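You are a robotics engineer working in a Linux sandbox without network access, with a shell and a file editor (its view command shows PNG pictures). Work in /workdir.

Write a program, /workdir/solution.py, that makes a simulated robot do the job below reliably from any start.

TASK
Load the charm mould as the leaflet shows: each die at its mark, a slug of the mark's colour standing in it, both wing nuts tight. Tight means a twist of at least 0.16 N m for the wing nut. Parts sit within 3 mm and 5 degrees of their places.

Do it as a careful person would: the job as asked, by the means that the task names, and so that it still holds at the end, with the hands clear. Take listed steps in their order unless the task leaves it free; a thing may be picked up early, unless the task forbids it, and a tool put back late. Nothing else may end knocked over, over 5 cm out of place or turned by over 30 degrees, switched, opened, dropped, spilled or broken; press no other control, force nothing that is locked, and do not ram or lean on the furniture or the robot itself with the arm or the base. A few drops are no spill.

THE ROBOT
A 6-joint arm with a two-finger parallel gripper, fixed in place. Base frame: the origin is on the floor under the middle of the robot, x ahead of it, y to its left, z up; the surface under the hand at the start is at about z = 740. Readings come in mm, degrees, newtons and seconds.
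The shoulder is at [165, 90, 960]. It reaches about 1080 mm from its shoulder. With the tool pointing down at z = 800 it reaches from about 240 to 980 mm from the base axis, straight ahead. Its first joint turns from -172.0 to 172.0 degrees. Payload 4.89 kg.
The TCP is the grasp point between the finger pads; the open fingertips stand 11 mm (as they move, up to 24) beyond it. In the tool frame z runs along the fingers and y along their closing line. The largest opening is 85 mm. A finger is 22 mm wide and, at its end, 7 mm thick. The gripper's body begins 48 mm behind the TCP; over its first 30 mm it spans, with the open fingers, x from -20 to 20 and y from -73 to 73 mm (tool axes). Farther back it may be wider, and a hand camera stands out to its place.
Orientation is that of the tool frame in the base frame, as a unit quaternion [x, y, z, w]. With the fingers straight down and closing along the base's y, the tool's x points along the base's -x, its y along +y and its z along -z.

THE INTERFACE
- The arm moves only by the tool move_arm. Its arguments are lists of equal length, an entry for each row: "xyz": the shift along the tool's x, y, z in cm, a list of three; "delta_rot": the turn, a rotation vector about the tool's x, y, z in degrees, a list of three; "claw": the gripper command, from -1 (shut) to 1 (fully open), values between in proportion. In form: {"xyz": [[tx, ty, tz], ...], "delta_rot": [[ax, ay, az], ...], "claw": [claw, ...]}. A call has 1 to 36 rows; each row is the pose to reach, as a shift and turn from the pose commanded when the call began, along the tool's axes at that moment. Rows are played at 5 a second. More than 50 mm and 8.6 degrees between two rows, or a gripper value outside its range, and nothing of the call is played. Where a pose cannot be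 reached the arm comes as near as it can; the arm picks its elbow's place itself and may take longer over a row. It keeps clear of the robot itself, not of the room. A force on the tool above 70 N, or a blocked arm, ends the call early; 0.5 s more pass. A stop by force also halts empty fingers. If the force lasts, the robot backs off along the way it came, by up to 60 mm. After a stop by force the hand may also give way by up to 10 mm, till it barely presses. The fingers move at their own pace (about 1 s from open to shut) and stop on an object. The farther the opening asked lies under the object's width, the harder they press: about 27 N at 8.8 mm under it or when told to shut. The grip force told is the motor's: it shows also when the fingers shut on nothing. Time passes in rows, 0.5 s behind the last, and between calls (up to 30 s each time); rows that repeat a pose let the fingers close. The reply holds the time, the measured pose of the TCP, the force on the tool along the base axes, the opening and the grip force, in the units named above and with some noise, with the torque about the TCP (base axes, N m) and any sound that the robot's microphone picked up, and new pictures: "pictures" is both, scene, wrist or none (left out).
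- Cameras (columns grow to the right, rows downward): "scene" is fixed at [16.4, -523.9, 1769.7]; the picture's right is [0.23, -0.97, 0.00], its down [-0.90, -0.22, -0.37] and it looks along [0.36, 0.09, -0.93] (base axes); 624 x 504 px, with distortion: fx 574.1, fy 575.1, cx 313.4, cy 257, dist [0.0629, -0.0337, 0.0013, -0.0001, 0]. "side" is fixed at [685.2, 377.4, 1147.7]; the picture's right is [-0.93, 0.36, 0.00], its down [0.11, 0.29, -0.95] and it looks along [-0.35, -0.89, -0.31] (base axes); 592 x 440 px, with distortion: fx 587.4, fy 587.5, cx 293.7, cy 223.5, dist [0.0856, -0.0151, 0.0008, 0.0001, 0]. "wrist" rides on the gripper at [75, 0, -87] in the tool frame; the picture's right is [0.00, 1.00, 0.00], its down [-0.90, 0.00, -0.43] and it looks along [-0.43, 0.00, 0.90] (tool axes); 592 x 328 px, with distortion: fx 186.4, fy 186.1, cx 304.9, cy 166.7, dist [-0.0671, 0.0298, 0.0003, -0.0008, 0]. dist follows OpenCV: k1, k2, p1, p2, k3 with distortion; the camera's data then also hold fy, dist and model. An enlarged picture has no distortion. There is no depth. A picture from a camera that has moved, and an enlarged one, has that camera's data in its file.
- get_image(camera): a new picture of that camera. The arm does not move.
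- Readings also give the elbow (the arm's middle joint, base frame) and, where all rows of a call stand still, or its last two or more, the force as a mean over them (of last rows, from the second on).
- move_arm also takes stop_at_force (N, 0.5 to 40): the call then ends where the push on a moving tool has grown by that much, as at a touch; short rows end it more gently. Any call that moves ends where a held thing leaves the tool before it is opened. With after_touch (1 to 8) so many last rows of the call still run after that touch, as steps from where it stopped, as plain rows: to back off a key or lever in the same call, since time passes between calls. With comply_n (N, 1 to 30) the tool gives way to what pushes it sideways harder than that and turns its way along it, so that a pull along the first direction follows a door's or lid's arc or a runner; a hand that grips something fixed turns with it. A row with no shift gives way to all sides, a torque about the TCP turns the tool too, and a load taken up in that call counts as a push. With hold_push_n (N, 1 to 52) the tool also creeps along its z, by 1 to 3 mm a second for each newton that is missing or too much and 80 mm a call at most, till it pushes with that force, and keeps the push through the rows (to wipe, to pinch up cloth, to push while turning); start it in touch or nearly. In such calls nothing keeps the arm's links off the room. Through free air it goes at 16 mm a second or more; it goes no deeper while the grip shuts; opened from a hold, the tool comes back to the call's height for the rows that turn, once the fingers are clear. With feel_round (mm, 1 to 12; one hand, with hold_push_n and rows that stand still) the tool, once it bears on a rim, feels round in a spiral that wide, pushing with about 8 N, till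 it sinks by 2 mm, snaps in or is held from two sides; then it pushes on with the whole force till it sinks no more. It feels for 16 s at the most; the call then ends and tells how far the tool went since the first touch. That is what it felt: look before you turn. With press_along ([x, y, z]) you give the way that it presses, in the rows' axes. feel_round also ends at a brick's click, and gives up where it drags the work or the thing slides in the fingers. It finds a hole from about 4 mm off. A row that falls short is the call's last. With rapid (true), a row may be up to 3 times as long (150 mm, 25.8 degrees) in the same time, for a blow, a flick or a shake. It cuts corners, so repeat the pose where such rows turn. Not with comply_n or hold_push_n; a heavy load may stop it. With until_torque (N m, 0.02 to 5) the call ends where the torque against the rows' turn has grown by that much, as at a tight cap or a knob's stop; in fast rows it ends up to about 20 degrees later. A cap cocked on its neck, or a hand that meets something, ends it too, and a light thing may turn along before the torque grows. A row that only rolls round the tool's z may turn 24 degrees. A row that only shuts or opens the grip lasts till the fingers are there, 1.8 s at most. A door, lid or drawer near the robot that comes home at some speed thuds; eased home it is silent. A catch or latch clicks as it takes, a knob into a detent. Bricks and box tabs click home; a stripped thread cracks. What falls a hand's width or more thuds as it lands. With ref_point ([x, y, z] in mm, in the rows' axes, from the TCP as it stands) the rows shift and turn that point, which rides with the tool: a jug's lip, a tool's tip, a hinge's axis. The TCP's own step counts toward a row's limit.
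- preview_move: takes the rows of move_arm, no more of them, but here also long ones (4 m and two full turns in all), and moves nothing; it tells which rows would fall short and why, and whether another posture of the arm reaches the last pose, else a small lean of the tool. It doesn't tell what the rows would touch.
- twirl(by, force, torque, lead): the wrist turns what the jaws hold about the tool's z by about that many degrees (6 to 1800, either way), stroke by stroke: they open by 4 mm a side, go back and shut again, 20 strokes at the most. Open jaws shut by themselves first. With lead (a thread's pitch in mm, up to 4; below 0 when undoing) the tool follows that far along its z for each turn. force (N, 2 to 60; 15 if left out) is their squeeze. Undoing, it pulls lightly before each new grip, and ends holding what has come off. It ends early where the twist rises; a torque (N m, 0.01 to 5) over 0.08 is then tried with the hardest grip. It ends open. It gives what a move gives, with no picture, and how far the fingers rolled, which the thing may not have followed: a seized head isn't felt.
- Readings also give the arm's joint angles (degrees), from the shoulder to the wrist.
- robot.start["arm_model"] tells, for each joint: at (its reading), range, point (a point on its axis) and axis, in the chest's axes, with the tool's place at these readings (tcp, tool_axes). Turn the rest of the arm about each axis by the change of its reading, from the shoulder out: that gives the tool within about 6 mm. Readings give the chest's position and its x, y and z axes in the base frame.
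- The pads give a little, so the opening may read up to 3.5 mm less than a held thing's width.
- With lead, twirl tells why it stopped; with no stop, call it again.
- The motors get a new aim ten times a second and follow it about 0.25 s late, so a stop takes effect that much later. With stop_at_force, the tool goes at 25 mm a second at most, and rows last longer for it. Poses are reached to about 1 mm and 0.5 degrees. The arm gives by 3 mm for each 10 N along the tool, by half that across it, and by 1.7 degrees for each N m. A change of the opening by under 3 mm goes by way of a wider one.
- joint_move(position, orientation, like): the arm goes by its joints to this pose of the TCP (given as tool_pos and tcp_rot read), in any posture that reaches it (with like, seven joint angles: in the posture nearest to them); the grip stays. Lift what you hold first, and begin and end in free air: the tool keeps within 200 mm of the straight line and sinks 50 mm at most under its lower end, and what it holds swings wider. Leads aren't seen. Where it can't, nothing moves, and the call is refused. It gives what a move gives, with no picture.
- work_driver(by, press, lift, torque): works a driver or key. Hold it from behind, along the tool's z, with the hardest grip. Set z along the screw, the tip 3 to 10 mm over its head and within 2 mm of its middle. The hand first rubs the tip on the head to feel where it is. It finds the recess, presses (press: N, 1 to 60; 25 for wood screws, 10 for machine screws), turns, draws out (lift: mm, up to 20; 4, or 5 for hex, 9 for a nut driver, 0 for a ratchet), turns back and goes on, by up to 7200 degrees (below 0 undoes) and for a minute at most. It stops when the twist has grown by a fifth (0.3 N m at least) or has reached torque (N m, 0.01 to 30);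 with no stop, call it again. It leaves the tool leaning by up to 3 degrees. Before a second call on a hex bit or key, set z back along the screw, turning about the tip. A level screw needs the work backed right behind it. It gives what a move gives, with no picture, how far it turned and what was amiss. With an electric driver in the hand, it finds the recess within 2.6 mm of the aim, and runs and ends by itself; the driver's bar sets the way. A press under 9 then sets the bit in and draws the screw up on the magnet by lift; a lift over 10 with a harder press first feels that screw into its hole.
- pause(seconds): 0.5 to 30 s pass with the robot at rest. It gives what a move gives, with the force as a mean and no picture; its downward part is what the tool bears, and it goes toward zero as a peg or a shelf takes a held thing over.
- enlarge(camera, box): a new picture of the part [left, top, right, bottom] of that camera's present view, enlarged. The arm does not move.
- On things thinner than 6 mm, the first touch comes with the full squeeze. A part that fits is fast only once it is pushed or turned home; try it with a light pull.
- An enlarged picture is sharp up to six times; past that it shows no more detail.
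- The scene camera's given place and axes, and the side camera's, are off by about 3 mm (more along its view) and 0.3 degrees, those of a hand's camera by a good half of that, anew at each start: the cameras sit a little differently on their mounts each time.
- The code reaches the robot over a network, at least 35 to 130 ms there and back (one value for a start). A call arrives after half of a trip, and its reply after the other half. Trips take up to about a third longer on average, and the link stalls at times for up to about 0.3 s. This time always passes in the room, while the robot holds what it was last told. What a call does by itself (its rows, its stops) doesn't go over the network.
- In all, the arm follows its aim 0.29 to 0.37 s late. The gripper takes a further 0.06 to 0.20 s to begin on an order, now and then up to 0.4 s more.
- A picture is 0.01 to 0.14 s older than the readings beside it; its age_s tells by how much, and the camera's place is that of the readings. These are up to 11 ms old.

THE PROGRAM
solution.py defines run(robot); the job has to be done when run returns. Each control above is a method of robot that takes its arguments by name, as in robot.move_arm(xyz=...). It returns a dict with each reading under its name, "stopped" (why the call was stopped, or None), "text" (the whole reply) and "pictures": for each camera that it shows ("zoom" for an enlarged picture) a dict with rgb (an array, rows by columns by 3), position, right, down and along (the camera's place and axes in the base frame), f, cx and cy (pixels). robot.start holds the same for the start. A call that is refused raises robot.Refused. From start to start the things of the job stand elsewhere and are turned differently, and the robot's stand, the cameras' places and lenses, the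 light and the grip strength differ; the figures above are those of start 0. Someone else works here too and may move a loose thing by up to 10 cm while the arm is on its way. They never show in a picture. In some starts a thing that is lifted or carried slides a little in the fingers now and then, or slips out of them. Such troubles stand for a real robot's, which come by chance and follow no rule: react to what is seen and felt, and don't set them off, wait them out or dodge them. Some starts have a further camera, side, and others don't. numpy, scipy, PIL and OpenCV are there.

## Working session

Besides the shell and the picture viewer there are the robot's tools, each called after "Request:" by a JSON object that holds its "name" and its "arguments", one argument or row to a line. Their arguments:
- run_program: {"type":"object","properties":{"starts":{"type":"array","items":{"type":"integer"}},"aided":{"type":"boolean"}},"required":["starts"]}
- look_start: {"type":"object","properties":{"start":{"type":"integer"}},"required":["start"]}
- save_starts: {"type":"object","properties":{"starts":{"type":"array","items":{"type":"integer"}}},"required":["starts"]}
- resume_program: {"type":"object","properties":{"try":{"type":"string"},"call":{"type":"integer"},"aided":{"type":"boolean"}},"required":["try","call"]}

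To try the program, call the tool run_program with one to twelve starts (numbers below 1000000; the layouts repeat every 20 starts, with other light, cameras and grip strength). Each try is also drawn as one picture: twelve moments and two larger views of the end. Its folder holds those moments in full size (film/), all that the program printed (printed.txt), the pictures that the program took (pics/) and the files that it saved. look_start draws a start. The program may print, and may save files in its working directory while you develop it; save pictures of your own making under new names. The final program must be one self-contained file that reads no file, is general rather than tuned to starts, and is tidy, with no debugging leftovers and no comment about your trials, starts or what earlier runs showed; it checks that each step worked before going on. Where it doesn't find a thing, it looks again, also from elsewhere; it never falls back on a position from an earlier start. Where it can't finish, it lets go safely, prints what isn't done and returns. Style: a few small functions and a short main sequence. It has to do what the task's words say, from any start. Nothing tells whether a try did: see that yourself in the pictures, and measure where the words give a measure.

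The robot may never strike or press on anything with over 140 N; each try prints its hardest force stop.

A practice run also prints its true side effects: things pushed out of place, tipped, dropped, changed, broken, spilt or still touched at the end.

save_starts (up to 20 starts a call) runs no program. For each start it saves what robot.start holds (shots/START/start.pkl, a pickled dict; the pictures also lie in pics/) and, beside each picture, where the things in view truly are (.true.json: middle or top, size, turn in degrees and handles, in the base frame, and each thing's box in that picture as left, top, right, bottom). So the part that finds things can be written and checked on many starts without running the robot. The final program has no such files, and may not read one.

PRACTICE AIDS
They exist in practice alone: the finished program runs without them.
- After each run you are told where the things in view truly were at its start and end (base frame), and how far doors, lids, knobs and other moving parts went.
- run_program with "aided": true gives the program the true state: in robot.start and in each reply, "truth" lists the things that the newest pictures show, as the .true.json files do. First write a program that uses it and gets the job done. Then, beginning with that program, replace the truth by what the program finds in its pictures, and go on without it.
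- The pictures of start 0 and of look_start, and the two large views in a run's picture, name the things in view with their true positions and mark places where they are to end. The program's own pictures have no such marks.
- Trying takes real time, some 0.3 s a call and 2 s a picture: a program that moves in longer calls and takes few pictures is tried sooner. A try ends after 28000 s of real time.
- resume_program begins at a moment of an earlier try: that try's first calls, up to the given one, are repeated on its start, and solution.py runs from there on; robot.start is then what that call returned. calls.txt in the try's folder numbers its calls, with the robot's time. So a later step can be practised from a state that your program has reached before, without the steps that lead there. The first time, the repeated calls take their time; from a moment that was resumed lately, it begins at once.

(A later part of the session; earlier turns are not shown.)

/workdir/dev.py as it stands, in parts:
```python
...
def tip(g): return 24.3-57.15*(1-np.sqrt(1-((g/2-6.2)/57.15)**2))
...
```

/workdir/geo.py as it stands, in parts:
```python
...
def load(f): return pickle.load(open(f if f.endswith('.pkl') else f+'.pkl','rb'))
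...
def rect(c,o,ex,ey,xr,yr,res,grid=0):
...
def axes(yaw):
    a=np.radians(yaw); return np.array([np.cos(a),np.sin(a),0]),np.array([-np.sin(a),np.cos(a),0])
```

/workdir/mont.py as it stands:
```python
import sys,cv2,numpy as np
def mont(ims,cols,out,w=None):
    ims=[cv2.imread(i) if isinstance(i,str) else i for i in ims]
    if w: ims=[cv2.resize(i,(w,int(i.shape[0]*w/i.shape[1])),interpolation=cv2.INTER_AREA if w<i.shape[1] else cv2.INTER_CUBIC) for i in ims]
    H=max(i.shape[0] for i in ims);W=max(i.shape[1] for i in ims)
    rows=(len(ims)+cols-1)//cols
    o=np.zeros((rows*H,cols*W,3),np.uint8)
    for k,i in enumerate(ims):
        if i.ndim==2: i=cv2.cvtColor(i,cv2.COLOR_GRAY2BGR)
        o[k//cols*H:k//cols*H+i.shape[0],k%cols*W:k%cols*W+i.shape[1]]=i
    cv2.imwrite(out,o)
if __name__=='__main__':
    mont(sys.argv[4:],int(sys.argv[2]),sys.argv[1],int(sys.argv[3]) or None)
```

View /workdir/v/a.png

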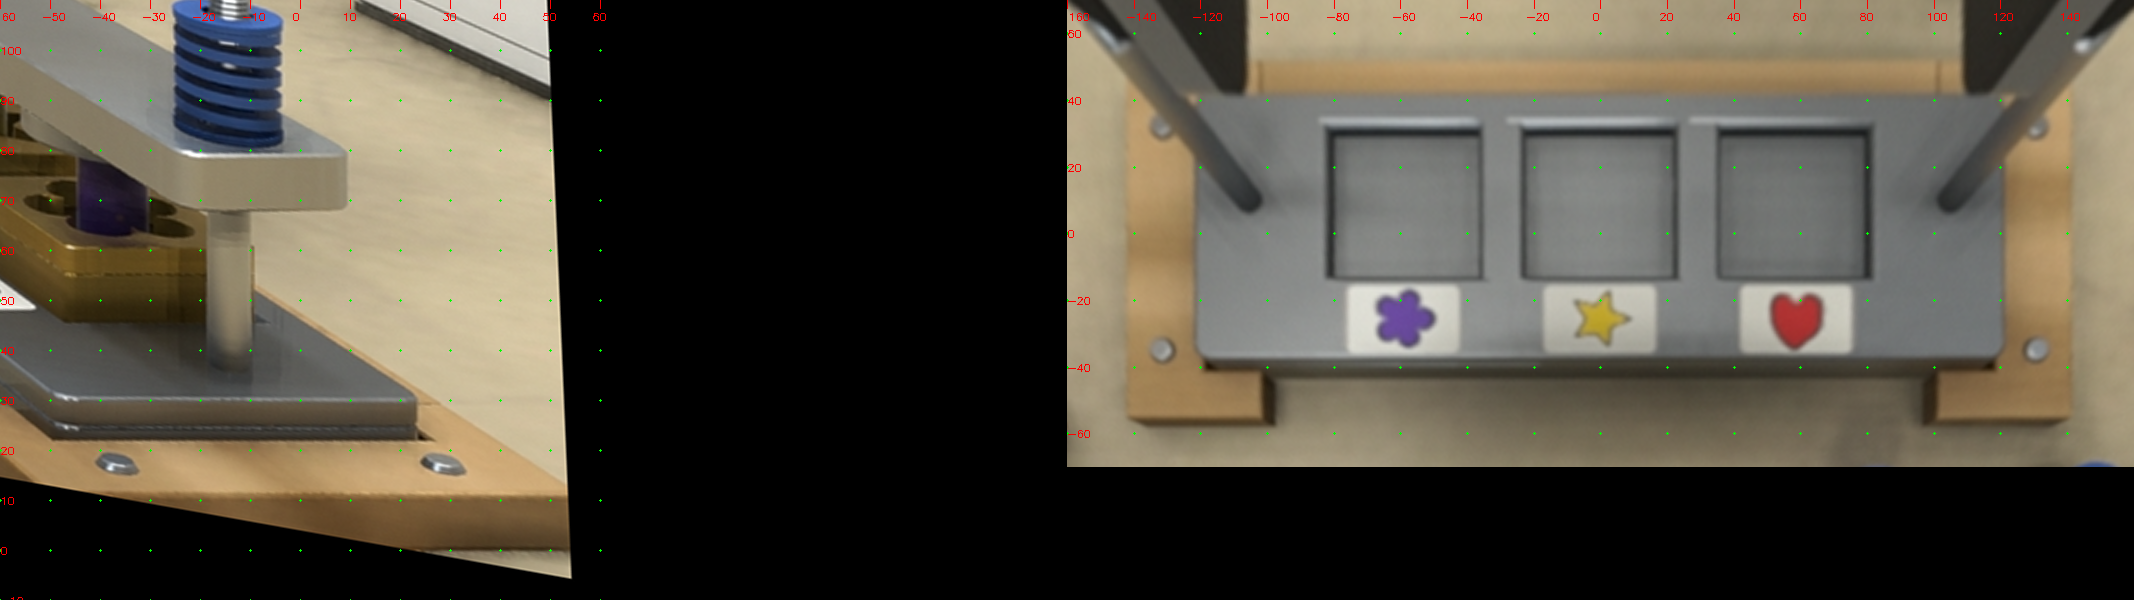

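Request:
{"name": "run_program", "arguments": {
  "starts": [21,22,25,26,27,29,32,34,36,37],
  "aided": true
}}

```text
start 21: the program ran to its end; ended at 120 s after 90 calls; force stops 0; side effects: none; picture: runs/011_start21/film.png
truly, at the start (base frame, mm): flower die middle [791.0, -393.0, 751.0], turned -26.0 degrees; plastic slug middle [298.0, -639.0, 751.0], turned -172.0 degrees; star die middle [702.0, -324.0, 751.0], turned -20.0 degrees; plastic slug middle [536.0, -713.0, 751.0], turned 116.0 degrees; heart die middle [791.0, -495.0, 751.0], turned 85.0 degrees; plastic slug middle [475.0, -714.0, 751.0], turned 104.0 degrees; press bar middle [660.0, -630.0, 749.0], turned -111.0 degrees; die spring middle [402.0, -537.0, 752.0], turned 137.0 degrees; die spring middle [526.0, -433.0, 752.0], turned 15.0 degrees; wing nut middle [433.0, -887.0, 750.0], turned 0.0 degrees; wing nut middle [433.0, -684.0, 750.0], turned 30.0 degrees; flower centre middle [764.0, -269.0, 746.0], turned -135.0 degrees; flower centre middle [813.0, -219.0, 746.0], turned -135.0 degrees; flower centre middle [863.0, -170.0, 746.0], turned -135.0 degrees
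truly, at the end (base frame, mm): flower die middle [791.0, -393.0, 751.0], turned -26.0 degrees; plastic slug middle [298.0, -639.0, 751.0], turned -172.0 degrees; star die middle [702.0, -324.0, 751.0], turned -20.0 degrees; plastic slug middle [536.0, -713.0, 751.0], turned 116.0 degrees; heart die middle [791.0, -495.0, 751.0], turned 85.0 degrees; plastic slug middle [475.0, -714.0, 751.0], turned 104.0 degrees; press bar middle [660.0, -630.0, 749.0], turned -111.0 degrees; die spring middle [402.0, -537.0, 752.0], turned 137.0 degrees; die spring middle [526.0, -433.0, 752.0], turned 15.0 degrees; wing nut middle [433.0, -887.0, 750.0], turned 0.0 degrees; wing nut middle [433.0, -684.0, 750.0], turned 30.0 degrees; leaflet middle [707.0, -846.0, 873.0], turned -134.0 degrees; mould base middle [529.0, -536.0, 792.0], turned -135.0 degrees

start 22: the program ran to its end; ended at 132 s after 93 calls; force stops 0; side effects: none; picture: runs/011_start22/film.png
truly, at the start (base frame, mm): flower die middle [545.0, 344.0, 751.0], turned -5.0 degrees; plastic slug middle [665.0, -241.0, 751.0], turned 164.0 degrees; star die middle [393.0, 184.0, 751.0], turned 119.0 degrees; plastic slug middle [714.0, -38.0, 751.0], turned -170.0 degrees; heart die middle [684.0, 293.0, 751.0], turned 90.0 degrees; plastic slug middle [611.0, -135.0, 751.0], turned 66.0 degrees; press bar middle [659.0, 64.0, 749.0], turned -89.0 degrees; die spring middle [751.0, -14.0, 752.0], turned -87.0 degrees; die spring middle [737.0, -212.0, 752.0], turned 158.0 degrees; wing nut middle [697.0, -131.0, 750.0], turned -134.0 degrees; wing nut middle [656.0, -307.0, 750.0], turned -146.0 degrees; mould base middle [553.0, 45.0, 792.0], turned -90.0 degrees; leaflet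 middle [909.0, 80.0, 873.0], turned -91.0 degrees; tall stem middle [750.0, 353.0, 818.0], turned -90.0 degrees
truly, at the end (base frame, mm): flower die middle [545.0, 344.0, 751.0], turned -5.0 degrees; plastic slug middle [665.0, -241.0, 751.0], turned 164.0 degrees; star die middle [393.0, 184.0, 751.0], turned 119.0 degrees; plastic slug middle [714.0, -38.0, 751.0], turned -170.0 degrees; heart die middle [684.0, 293.0, 751.0], turned 90.0 degrees; plastic slug middle [611.0, -135.0, 751.0], turned 66.0 degrees; press bar middle [659.0, 64.0, 749.0], turned -89.0 degrees; die spring middle [751.0, -14.0, 752.0], turned -87.0 degrees; die spring middle [737.0, -212.0, 752.0], turned 158.0 degrees; wing nut middle [697.0, -131.0, 750.0], turned -134.0 degrees; wing nut middle [656.0, -307.0, 750.0], turned -146.0 degrees; mould base middle [553.0, 45.0, 792.0], turned -90.0 degrees

start 25: the program ran to its end; ended at 144 s after 95 calls; force stops 0; side effects: none; picture: runs/011_start25/film.png
truly, at the start (base frame, mm): flower die middle [593.0, 267.0, 751.0], turned -162.0 degrees; plastic slug middle [493.0, -44.0, 751.0], turned -82.0 degrees; star die middle [519.0, 222.0, 751.0], turned 108.0 degrees; plastic slug middle [732.0, -136.0, 751.0], turned -48.0 degrees; heart die middle [698.0, 357.0, 751.0], turned 64.0 degrees; plastic slug middle [467.0, 13.0, 751.0], turned -87.0 degrees; press bar middle [746.0, 52.0, 749.0], turned -93.0 degrees; die spring middle [511.0, -148.0, 752.0], turned -168.0 degrees; die spring middle [568.0, -101.0, 752.0], turned -157.0 degrees; wing nut middle [675.0, -182.0, 750.0], turned -102.0 degrees; wing nut middle [625.0, -227.0, 750.0], turned 30.0 degrees; flower centre middle [580.0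, 450.0, 746.0], turned -90.0 degrees; mould base middle [603.0, 95.0, 792.0], turned -90.0 degrees; ladybird middle [650.0, 450.0, 746.0], turned -60.0 degrees; flower centre middle [580.0, 520.0, 746.0], turned -90.0 degrees; flower centre middle [650.0, 520.0, 746.0], turned -90.0 degrees
truly, at the end (base frame, mm): flower die middle [593.0, 267.0, 751.0], turned -162.0 degrees; plastic slug middle [493.0, -44.0, 751.0], turned -82.0 degrees; star die middle [519.0, 222.0, 751.0], turned 108.0 degrees; plastic slug middle [732.0, -136.0, 751.0], turned -48.0 degrees; heart die middle [698.0, 357.0, 751.0], turned 64.0 degrees; plastic slug middle [467.0, 13.0, 751.0], turned -87.0 degrees; press bar middle [746.0, 52.0, 749.0], turned -93.0 degrees; die spring middle [511.0, -148.0, 752.0], turned -168.0 degrees; die spring middle [568.0, -101.0, 752.0], turned -157.0 degrees; wing nut middle [675.0, -182.0, 750.0], turned -102.0 degrees; wing nut middle [625.0, -227.0, 750.0], turned 30.0 degrees; mould base middle [603.0, 95.0, 792.0], turned -90.0 degrees; leaflet middle [923.0, 40.0, 873.0], turned -89.0 degrees

start 26: the program ran to its end; ended at 139 s after 93 calls; force stops 0; side effects: none; picture: runs/011_start26/film.png
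truly, at the start (base frame, mm): flower die middle [491.0, -255.0, 751.0], turned 162.0 degrees; plastic slug middle [226.0, -578.0, 751.0], turned 150.0 degrees; star die middle [359.0, -287.0, 751.0], turned 85.0 degrees; plastic slug middle [258.0, -637.0, 751.0], turned -48.0 degrees; heart die middle [665.0, -411.0, 751.0], turned 0.0 degrees; plastic slug middle [329.0, -339.0, 751.0], turned 3.0 degrees; press bar middle [484.0, -630.0, 749.0], turned -139.0 degrees; die spring middle [366.0, -609.0, 752.0], turned 131.0 degrees; die spring middle [640.0, -508.0, 752.0], turned -58.0 degrees; wing nut middle [282.0, -783.0, 750.0], turned 73.0 degrees; wing nut middle [329.0, -725.0, 750.0], turned 2.0 degrees; mould base middle [458.0, -465.0, 792.0], turned -135.0 degrees
truly, at the end (base frame, mm): flower die middle [491.0, -255.0, 751.0], turned 162.0 degrees; plastic slug middle [226.0, -578.0, 751.0], turned 150.0 degrees; star die middle [359.0, -287.0, 751.0], turned 85.0 degrees; plastic slug middle [258.0, -637.0, 751.0], turned -48.0 degrees; heart die middle [665.0, -411.0, 751.0], turned 0.0 degrees; plastic slug middle [329.0, -339.0, 751.0], turned 3.0 degrees; press bar middle [484.0, -630.0, 749.0], turned -139.0 degrees; die spring middle [366.0, -609.0, 752.0], turned 131.0 degrees; die spring middle [640.0, -508.0, 752.0], turned -58.0 degrees; wing nut middle [282.0, -783.0, 750.0], turned 73.0 degrees; wing nut middle [329.0, -725.0, 750.0], turned 2.0 degrees; mould base middle [458.0, -465.0, 792.0], turned -135.0 degrees; leaflet middle [660.0, -750.0, 873.0], turned -143.0 degrees

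start 27: the program ran to its end; ended at 135 s after 93 calls; force stops 0; side effects: none; picture: runs/011_start27/film.png
truly, at the start (base frame, mm): flower die middle [642.0, 240.0, 751.0], turned -115.0 degrees; plastic slug middle [589.0, -114.0, 751.0], turned -7.0 degrees; star die middle [416.0, 257.0, 751.0], turned 176.0 degrees; plastic slug middle [562.0, -161.0, 751.0], turned -172.0 degrees; heart die middle [727.0, 235.0, 751.0], turned 124.0 degrees; plastic slug middle [528.0, -189.0, 751.0], turned -160.0 degrees; press bar middle [708.0, 44.0, 749.0], turned -77.0 degrees; die spring middle [545.0, -274.0, 752.0], turned 179.0 degrees; die spring middle [603.0, -154.0, 752.0], turned 166.0 degrees; wing nut middle [808.0, -97.0, 750.0], turned -63.0 degrees; wing nut middle [800.0, -150.0, 750.0], turned -178.0 degrees; mould base middle [603.0, 45.0, 792.0], turned -90.0 degrees
truly, at the end (base frame, mm): flower die middle [642.0, 240.0, 751.0], turned -115.0 degrees; plastic slug middle [589.0, -114.0, 751.0], turned -7.0 degrees; star die middle [416.0, 257.0, 751.0], turned 176.0 degrees; plastic slug middle [562.0, -161.0, 751.0], turned -172.0 degrees; heart die middle [727.0, 235.0, 751.0], turned 124.0 degrees; plastic slug middle [528.0, -189.0, 751.0], turned -160.0 degrees; press bar middle [708.0, 44.0, 749.0], turned -77.0 degrees; die spring middle [545.0, -274.0, 752.0], turned 179.0 degrees; die spring middle [603.0, -154.0, 752.0], turned 166.0 degrees; wing nut middle [808.0, -97.0, 750.0], turned -63.0 degrees; wing nut middle [800.0, -150.0, 750.0], turned -178.0 degrees; mould base middle [603.0, 45.0, 792.0], turned -90.0 degrees

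start 29: the program ran to its end; ended at 130 s after 92 calls; force stops 0; side effects: none; picture: runs/011_start29/film.png
truly, at the start (base frame, mm): flower die middle [546.0, -269.0, 751.0], turned -76.0 degrees; plastic slug middle [431.0, -600.0, 751.0], turned -98.0 degrees; star die middle [634.0, -240.0, 751.0], turned -115.0 degrees; plastic slug middle [469.0, -662.0, 751.0], turned 52.0 degrees; heart die middle [673.0, -303.0, 751.0], turned -18.0 degrees; plastic slug middle [392.0, -485.0, 751.0], turned -3.0 degrees; press bar middle [671.0, -573.0, 749.0], turned -128.0 degrees; die spring middle [565.0, -583.0, 752.0], turned -111.0 degrees; die spring middle [425.0, -670.0, 752.0], turned 167.0 degrees; wing nut middle [395.0, -803.0, 750.0], turned -170.0 degrees; wing nut middle [363.0, -717.0, 750.0], turned 68.0 degrees; mould base middle [529.0, -465.0, 792.0], turned -135.0 degrees
truly, at the end (base frame, mm): flower die middle [546.0, -269.0, 751.0], turned -76.0 degrees; plastic slug middle [431.0, -600.0, 751.0], turned -98.0 degrees; star die middle [634.0, -240.0, 751.0], turned -115.0 degrees; plastic slug middle [469.0, -662.0, 751.0], turned 52.0 degrees; heart die middle [673.0, -303.0, 751.0], turned -18.0 degrees; plastic slug middle [392.0, -485.0, 751.0], turned -3.0 degrees; press bar middle [671.0, -573.0, 749.0], turned -128.0 degrees; die spring middle [565.0, -583.0, 752.0], turned -111.0 degrees; die spring middle [425.0, -670.0, 752.0], turned 167.0 degrees; wing nut middle [395.0, -803.0, 750.0], turned -170.0 degrees; wing nut middle [363.0, -717.0, 750.0], turned 68.0 degrees; mould base middle [529.0, -465.0, 792.0], turned -135.0 degrees; leaflet middle [769.0, -708.0, 873.0], turned -139.0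 degrees

start 32: the program ran to its end; ended at 134 s after 93 calls; force stops 0; side effects: none; picture: runs/011_start32/film.png
truly, at the start (base frame, mm): flower die middle [452.0, 284.0, 751.0], turned -137.0 degrees; plastic slug middle [618.0, -238.0, 751.0], turned -80.0 degrees; star die middle [428.0, 192.0, 751.0], turned -19.0 degrees; plastic slug middle [634.0, 52.0, 751.0], turned 179.0 degrees; heart die middle [736.0, 200.0, 751.0], turned -87.0 degrees; plastic slug middle [473.0, -44.0, 751.0], turned -130.0 degrees; press bar middle [568.0, -143.0, 749.0], turned 172.0 degrees; die spring middle [698.0, -62.0, 752.0], turned -72.0 degrees; die spring middle [572.0, -330.0, 752.0], turned -115.0 degrees; wing nut middle [670.0, -255.0, 750.0], turned -174.0 degrees; wing nut middle [481.0, -257.0, 750.0], turned -103.0 degrees; mould base middle [553.0, 45.0, 792.0], turned -90.0 degrees; leaflet middle [908.0, 66.0, 873.0], turned -94.0 degrees
truly, at the end (base frame, mm): flower die middle [452.0, 284.0, 751.0], turned -137.0 degrees; plastic slug middle [618.0, -238.0, 751.0], turned -80.0 degrees; star die middle [428.0, 192.0, 751.0], turned -19.0 degrees; plastic slug middle [634.0, 52.0, 751.0], turned 179.0 degrees; heart die middle [736.0, 200.0, 751.0], turned -87.0 degrees; plastic slug middle [473.0, -44.0, 751.0], turned -130.0 degrees; press bar middle [568.0, -143.0, 749.0], turned 172.0 degrees; die spring middle [698.0, -62.0, 752.0], turned -72.0 degrees; die spring middle [572.0, -330.0, 752.0], turned -115.0 degrees; wing nut middle [670.0, -255.0, 750.0], turned -174.0 degrees; wing nut middle [481.0, -257.0, 750.0], turned -103.0 degrees; mould base middle [553.0, 45.0, 792.0], turned -90.0 degrees

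start 34: the program ran to its end; ended at 143 s after 94 calls; force stops 0; side effects: none; picture: runs/011_start34/film.png
truly, at the start (base frame, mm): flower die middle [672.0, -165.0, 751.0], turned 14.0 degrees; plastic slug middle [396.0, -469.0, 751.0], turned -81.0 degrees; star die middle [538.0, -168.0, 751.0], turned 1.0 degrees; plastic slug middle [477.0, -592.0, 751.0], turned 168.0 degrees; heart die middle [814.0, -339.0, 751.0], turned 22.0 degrees; plastic slug middle [469.0, -649.0, 751.0], turned -120.0 degrees; press bar middle [759.0, -561.0, 749.0], turned -136.0 degrees; die spring middle [446.0, -497.0, 752.0], turned -178.0 degrees; die spring middle [655.0, -592.0, 752.0], turned 18.0 degrees; wing nut middle [503.0, -712.0, 750.0], turned 132.0 degrees; wing nut middle [359.0, -695.0, 750.0], turned -145.0 degrees; mould base middle [600.0, -465.0, 792.0], turned -135.0 degrees
truly, at the end (base frame, mm): flower die middle [672.0, -165.0, 751.0], turned 14.0 degrees; plastic slug middle [396.0, -469.0, 751.0], turned -81.0 degrees; star die middle [538.0, -168.0, 751.0], turned 1.0 degrees; plastic slug middle [477.0, -592.0, 751.0], turned 168.0 degrees; heart die middle [814.0, -339.0, 751.0], turned 22.0 degrees; plastic slug middle [469.0, -649.0, 751.0], turned -120.0 degrees; press bar middle [759.0, -561.0, 749.0], turned -136.0 degrees; die spring middle [446.0, -497.0, 752.0], turned -178.0 degrees; die spring middle [655.0, -592.0, 752.0], turned 18.0 degrees; wing nut middle [503.0, -712.0, 750.0], turned 132.0 degrees; wing nut middle [359.0, -695.0, 750.0], turned -145.0 degrees; mould base middle [600.0, -465.0, 792.0], turned -135.0 degrees

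start 36: the program ran to its end; ended at 130 s after 92 calls; force stops 0; side effects: none; picture: runs/011_start36/film.png
truly, at the start (base frame, mm): flower die middle [642.0, -311.0, 751.0], turned 43.0 degrees; plastic slug middle [382.0, -735.0, 751.0], turned -32.0 degrees; star die middle [454.0, -312.0, 751.0], turned -4.0 degrees; plastic slug middle [436.0, -649.0, 751.0], turned -172.0 degrees; heart die middle [673.0, -576.0, 751.0], turned -23.0 degrees; plastic slug middle [305.0, -667.0, 751.0], turned 164.0 degrees; press bar middle [544.0, -670.0, 749.0], turned -117.0 degrees; die spring middle [396.0, -821.0, 752.0], turned -66.0 degrees; die spring middle [378.0, -446.0, 752.0], turned -141.0 degrees; wing nut middle [347.0, -592.0, 750.0], turned 44.0 degrees; wing nut middle [200.0, -660.0, 750.0], turned -95.0 degrees; flower centre middle [728.0, -234.0, 746.0], turned -135.0 degrees; flower centre middle [778.0, -184.0, 746.0], turned -135.0 degrees
truly, at the end (base frame, mm): flower die middle [642.0, -311.0, 751.0], turned 43.0 degrees; plastic slug middle [382.0, -735.0, 751.0], turned -32.0 degrees; star die middle [454.0, -312.0, 751.0], turned -4.0 degrees; plastic slug middle [436.0, -649.0, 751.0], turned -172.0 degrees; heart die middle [673.0, -576.0, 751.0], turned -23.0 degrees; plastic slug middle [305.0, -667.0, 751.0], turned 164.0 degrees; press bar middle [544.0, -670.0, 749.0], turned -117.0 degrees; die spring middle [396.0, -821.0, 752.0], turned -66.0 degrees; die spring middle [378.0, -446.0, 752.0], turned -141.0 degrees; wing nut middle [347.0, -592.0, 750.0], turned 44.0 degrees; wing nut middle [200.0, -660.0, 750.0], turned -95.0 degrees; mould base middle [493.0, -501.0, 792.0], turned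 -135.0 degrees

start 37: the program ran to its end; ended at 127 s after 91 calls; force stops 0; side effects: none; picture: runs/011_start37/film.png
truly, at the start (base frame, mm): flower die middle [583.0, 162.0, 751.0], turned 166.0 degrees; plastic slug middle [660.0, -253.0, 751.0], turned 13.0 degrees; star die middle [513.0, 199.0, 751.0], turned 34.0 degrees; plastic slug middle [615.0, -179.0, 751.0], turned 123.0 degrees; heart die middle [648.0, 284.0, 751.0], turned -32.0 degrees; plastic slug middle [517.0, -197.0, 751.0], turned -150.0 degrees; press bar middle [762.0, 46.0, 749.0], turned 94.0 degrees; die spring middle [574.0, -181.0, 752.0], turned 172.0 degrees; die spring middle [497.0, 22.0, 752.0], turned 6.0 degrees; wing nut middle [704.0, -186.0, 750.0], turned -17.0 degrees; wing nut middle [739.0, -294.0, 750.0], turned 107.0 degrees; flower centre middle [580.0, 350.0, 746.0], turned -90.0 degrees; flower centre middle [580.0, 420.0, 746.0], turned -90.0 degrees; flower centre middle [580.0, 490.0, 746.0], turned -90.0 degrees; ladybird middle [650.0, 350.0, 746.0], turned -60.0 degrees; flower centre middle [650.0, 420.0, 746.0], turned -90.0 degrees
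truly, at the end (base frame, mm): flower die middle [583.0, 162.0, 751.0], turned 166.0 degrees; plastic slug middle [660.0, -253.0, 751.0], turned 13.0 degrees; star die middle [513.0, 199.0, 751.0], turned 34.0 degrees; plastic slug middle [615.0, -179.0, 751.0], turned 123.0 degrees; heart die middle [648.0, 284.0, 751.0], turned -32.0 degrees; plastic slug middle [517.0, -197.0, 751.0], turned -150.0 degrees; press bar middle [762.0, 46.0, 749.0], turned 94.0 degrees; die spring middle [574.0, -181.0, 752.0], turned 172.0 degrees; die spring middle [497.0, 22.0, 752.0], turned 6.0 degrees; wing nut middle [704.0, -186.0, 750.0], turned -17.0 degrees; wing nut middle [739.0, -294.0, 750.0], turned 107.0 degrees; leaflet middle [949.0, -111.0, 873.0], turned -91.0 degrees; mould base middle [603.0, -5.0, 792.0], turned -90.0 degrees
```

```bash
cd /workdir
python3 - <<'EOF'
from mont import *
import glob
D=sorted(glob.glob('/workdir/runs/011_start*/'))
mont([d+n+'.png' for d in D[:5] for n in('s0','s1','s2','s3')],4,'/workdir/v/a.png',470)
EOF
```

```text
(no output)
```

View /workdir/v/a.png

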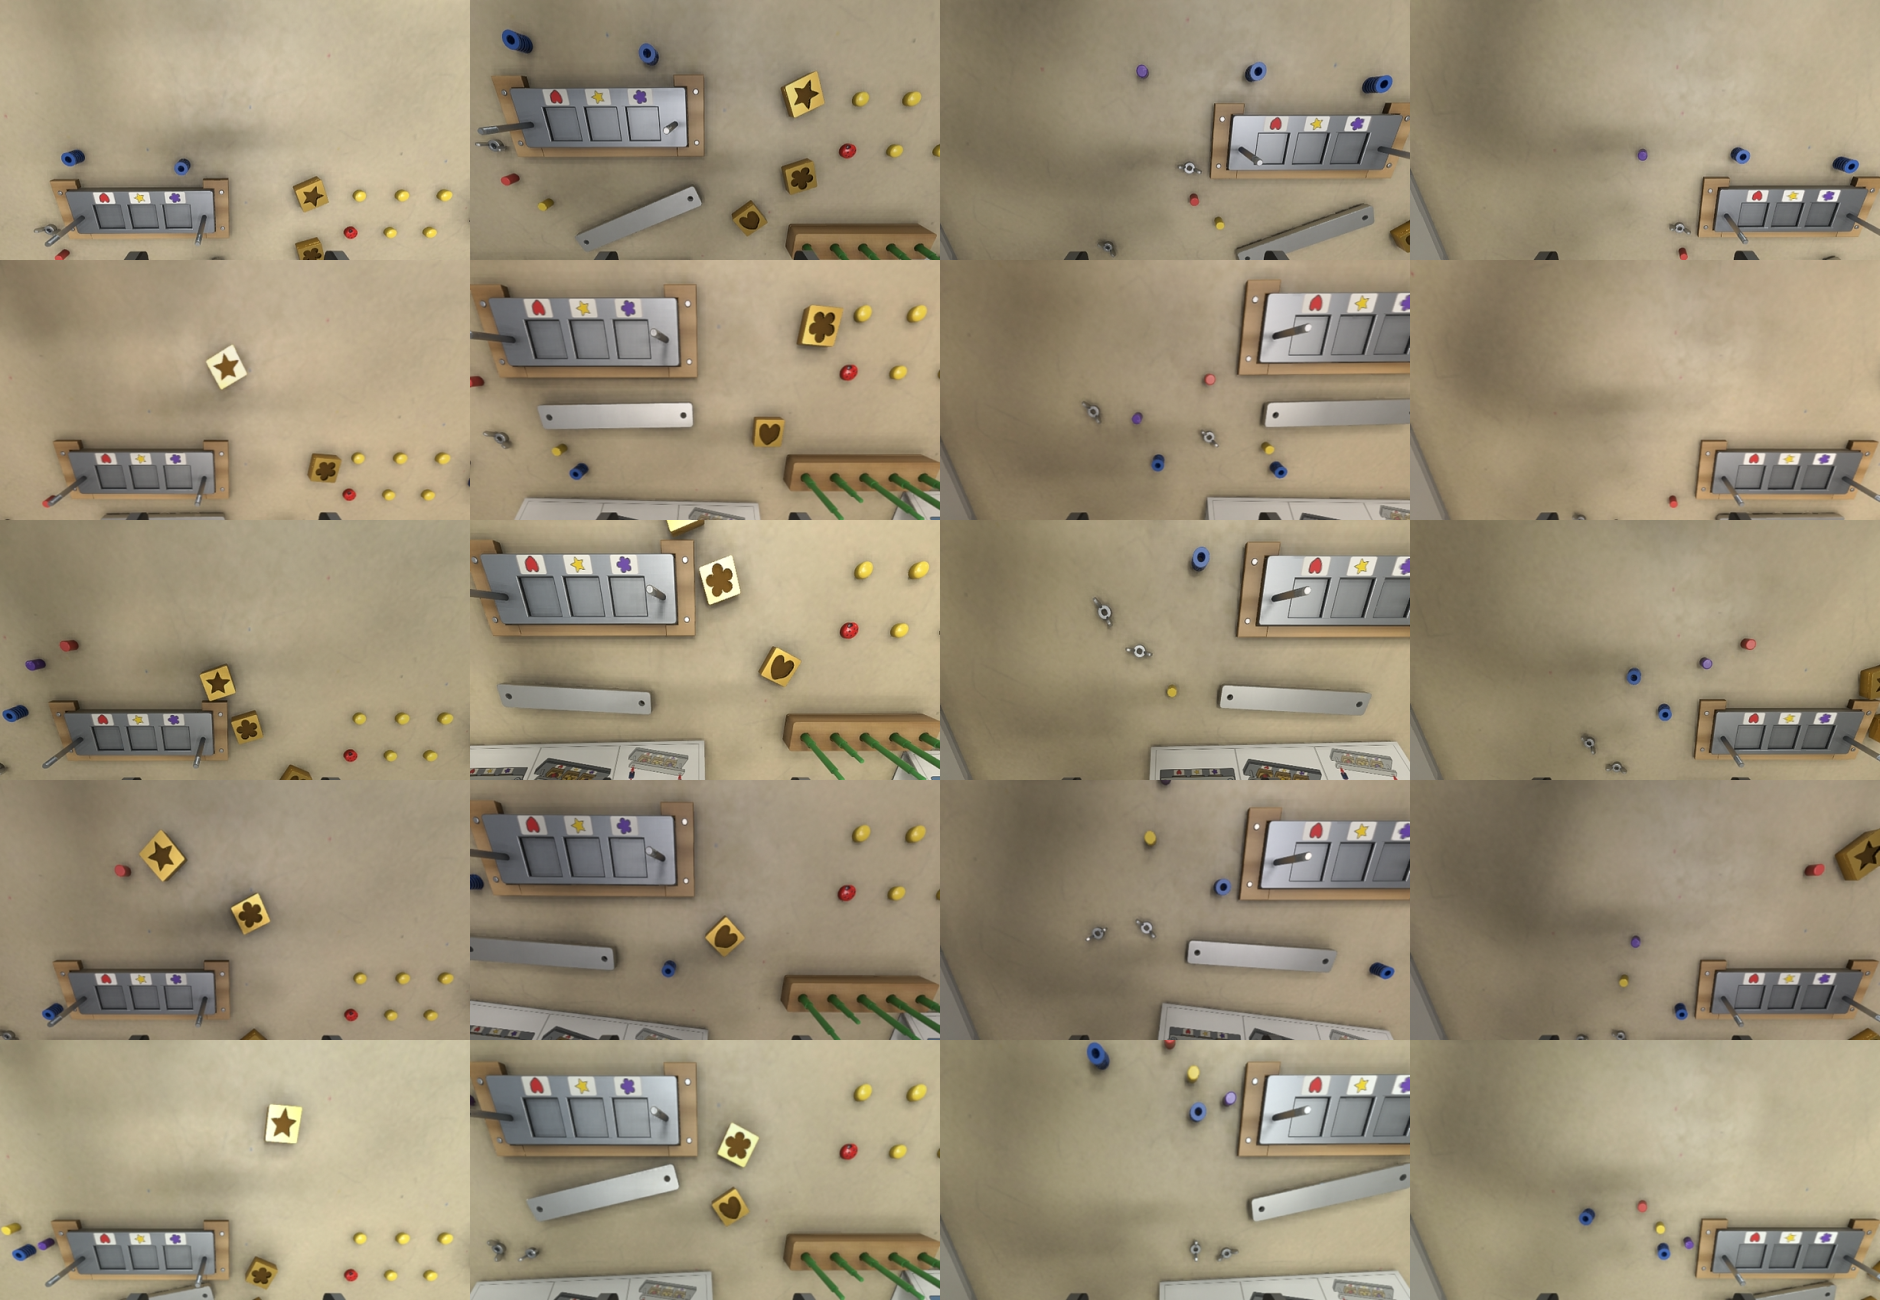

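```bash
cd /workdir; cat >> geo.py <<'EOF'
from scipy.spatial.transform import Rotation as Rot
def adj(c,x):
    c=dict(c); A=np.column_stack([c['right'],c['down'],c['along']])
    c['position']=c['position']+A@x[:3]; A=A@Rot.from_rotvec(x[3:6],degrees=True).as_matrix()
    c['right'],c['down'],c['along']=A.T
    return c
X4=np.array([2.36,1.18,3.06,0.09,-0.23,0.23])
EOF
cat > t6.py <<'EOF'
from geo import *
from scipy.ndimage import map_coordinates,gaussian_filter
R='runs/005_start4/'
for n,c,yaw in [('p0_0',[613,188],-33),('p2_0',[538,86],-15),('p4_0',[655,118],84)]:
    c=np.array(c+[762.]); V=adj(load(R+n),X4)
    for it in range(3):
        ex,ey=axes(yaw); g=rect(V,c,ex,ey,(-25,25),(-25,25),.1).astype(float)[...,1]
        e=[]
        d=gaussian_filter(g,1.5,order=(0,1)); dy=gaussian_filter(g,1.5,order=(1,0))
        rows=np.arange(130,370)
        l=np.array([d[r,20:65].argmax()+20 for r in rows]); r_=np.array([d[r,440:480].argmin()+440 for r in rows])
        t=np.array([dy[20:65,r].argmax()+20 for r in rows]); b=np.array([dy[440:480,r].argmin()+440 for r in rows])
        sl=np.polyfit(rows,l,1)[0]
        dx=(np.median(l)+np.median(r_))/2*.1-25; dY=25-(np.median(t)+np.median(b))/2*.1
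        c=c+ex*dx+ey*dY; yaw+=np.degrees(sl)
    print(n,c,yaw,(np.median(r_)-np.median(l))*.1,(np.median(b)-np.median(t))*.1)
    rs=np.arange(5,20.5,.02); out=[]
    for a in np.radians(np.arange(0,360,6 if n=='p4_0' else 3)):
        p=map_coordinates(g,[250-10*rs*np.sin(a),250+10*rs*np.cos(a)],order=1)
        out.append(rs[np.argmax(p>.6*p.max())])
    out=np.array(out)
    if n!='p4_0': print(out.reshape(5,-1).round(1))
    else: print(out.round(1).tolist())
ims=[]
ex,ey=axes(-129)
c=adj(load('runs/007_start4/nuts'),np.zeros(6)); 
c0=load('runs/003_start0/pics/000_side.pkl') if 0 else None
a=rect(adj(load('runs/007_start4/nut_0_pre'),X4),[743,-316,740],ex,[0,0,1],(-25,25),(-12,38),.1,5)
b=rect(adj(load('runs/007_start4/nut_0_pre'),X4),[743,-316,748],ex,ey,(-25,25),(-25,25),.1,5)
c=rect(adj(load(R+'p9_0'),X4),[743,-316,748],ex,ey,(-25,25),(-25,25),.1,5)
d=cv2.resize(cv2.imread('runs/003_start0/z_k.png')[170:280,380:505],None,fx=4,fy=4,interpolation=cv2.INTER_CUBIC)
mont([a,b,c,d],4,'v/a.png')
EOF
python3 t6.py
```

```text
p0_0 [612.83 188.47 762.  ] -32.1889174079328 41.800000000000004 41.800000000000004
[[18.6 18.6 18.4 18.2 17.9 17.4 16.9 16.2 15.3 14.4 13.3 11.7 10.  12.5 13.6 14.5 15.2 15.8 16.4 16.9 17.2 17.5 17.6 17.7]
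 [17.7 17.6 17.4 17.2 16.8 16.5 16.  15.4 14.7 14.  13.  11.8 10.  12.5 13.7 14.7 15.5 16.2 16.7 17.2 17.6 17.8 18.  18. ]
 [18.  17.9 17.7 17.4 17.1 16.6 16.1 15.5 14.7 13.9 12.8 11.4 10.1 12.2 13.2 14.1 14.8 15.4 15.9 16.3 16.7 17.  17.2 17.4]
 [17.5 17.5 17.5 17.4 17.2 16.9 16.5 16.  15.2 14.4 13.3 11.7 10.2 12.6 13.6 14.4 15.1 15.6 16.  16.3 16.6 16.7 16.8 16.9]
 [17.  17.  16.9 16.8 16.5 16.2 15.8 15.3 14.6 13.7 12.9 11.7 10.1 12.5 13.7 14.7 15.5 16.2 16.8 17.3 17.8 18.  18.3 18.5]]
p2_0 [537.97  85.7  762.  ] -15.296107938793337 41.800000000000004 41.800000000000004
[[18.9 17.6 16.3 15.1 13.9 12.9 12.  11.2 10.5 10.1  9.8  9.5  9.4  9.4  9.6  9.8 10.2 10.8 11.5 12.4 13.3 14.4 15.6 16.9]
 [18.  16.8 15.5 14.3 13.1 12.1 11.3 10.7 10.1  9.7  9.5  9.4  9.4  9.4  9.6  9.9 10.4 11.  11.7 12.6 13.5 14.6 15.9 17.1]
 [18.3 17.1 15.8 14.5 13.4 12.4 11.5 10.8 10.2  9.7  9.3  9.2  9.1  9.1  9.2  9.5  9.8 10.4 11.  11.9 12.8 13.9 15.2 16.5]
 [17.7 16.7 15.5 14.5 13.4 12.4 11.7 11.  10.5 10.1  9.8  9.6  9.5  9.5  9.6  9.9 10.1 10.7 11.3 12.  13.  13.9 15.  16.3]
 [17.3 16.2 15.  13.9 12.9 12.  11.2 10.6 10.1  9.7  9.5  9.3  9.3  9.4  9.6 10.  10.4 11.  11.8 12.7 13.8 15.  16.3 17.7]]
p4_0 [654.41 118.16 762.  ] 83.41492135080283 41.900000000000006 43.0
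[15.8, 16.0, 16.5, 17.0, 17.5, 17.9, 18.1, 18.1, 17.9, 17.4, 16.7, 15.6, 14.0, 11.6, 9.2, 8.1, 9.3, 11.8, 14.3, 16.0, 17.1, 17.7, 18.0, 18.0, 17.8, 17.4, 16.8, 16.2, 15.7, 15.2, 15.0, 15.0, 14.9, 14.9, 14.8, 14.9, 15.0, 15.3, 15.6, 16.0, 16.4, 17.0, 17.7, 18.5, 19.0, 19.0, 18.3, 17.3, 16.4, 15.8, 15.5, 15.5, 15.6, 15.7, 15.7, 15.7, 15.7, 15.7, 15.7, 15.7]
```

View /workdir/v/a.png

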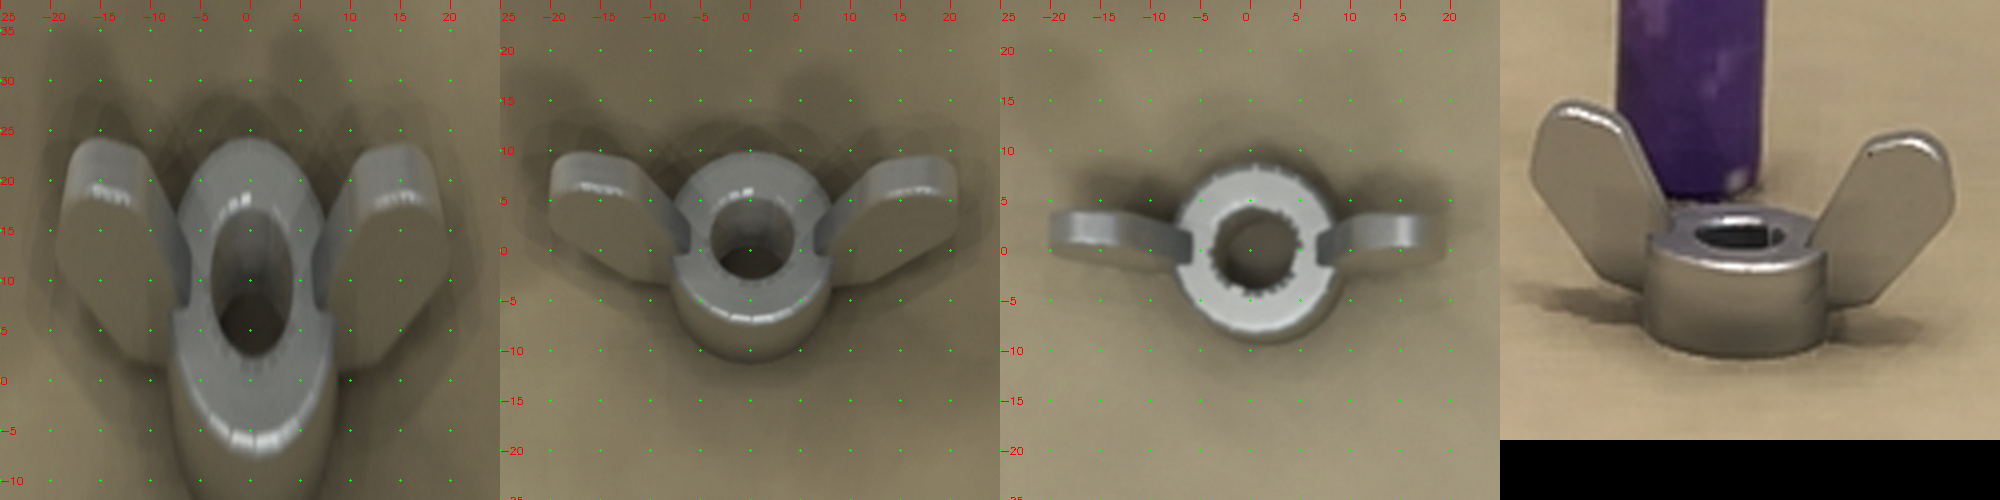

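```bash
cd /workdir; ls; nproc; free -g
```

```text
__pycache__
dev.py
find0.py
geo.py
mont.py
pics
runs
shots
solution.py
start0
t1.py
t2.py
t3.py
t4.py
t5.py
t6.py
truth0.py
v
2
               total        used        free      shared  buff/cache   available
Mem:               3           0           3           0           0           3
Swap:              0           0           0
```

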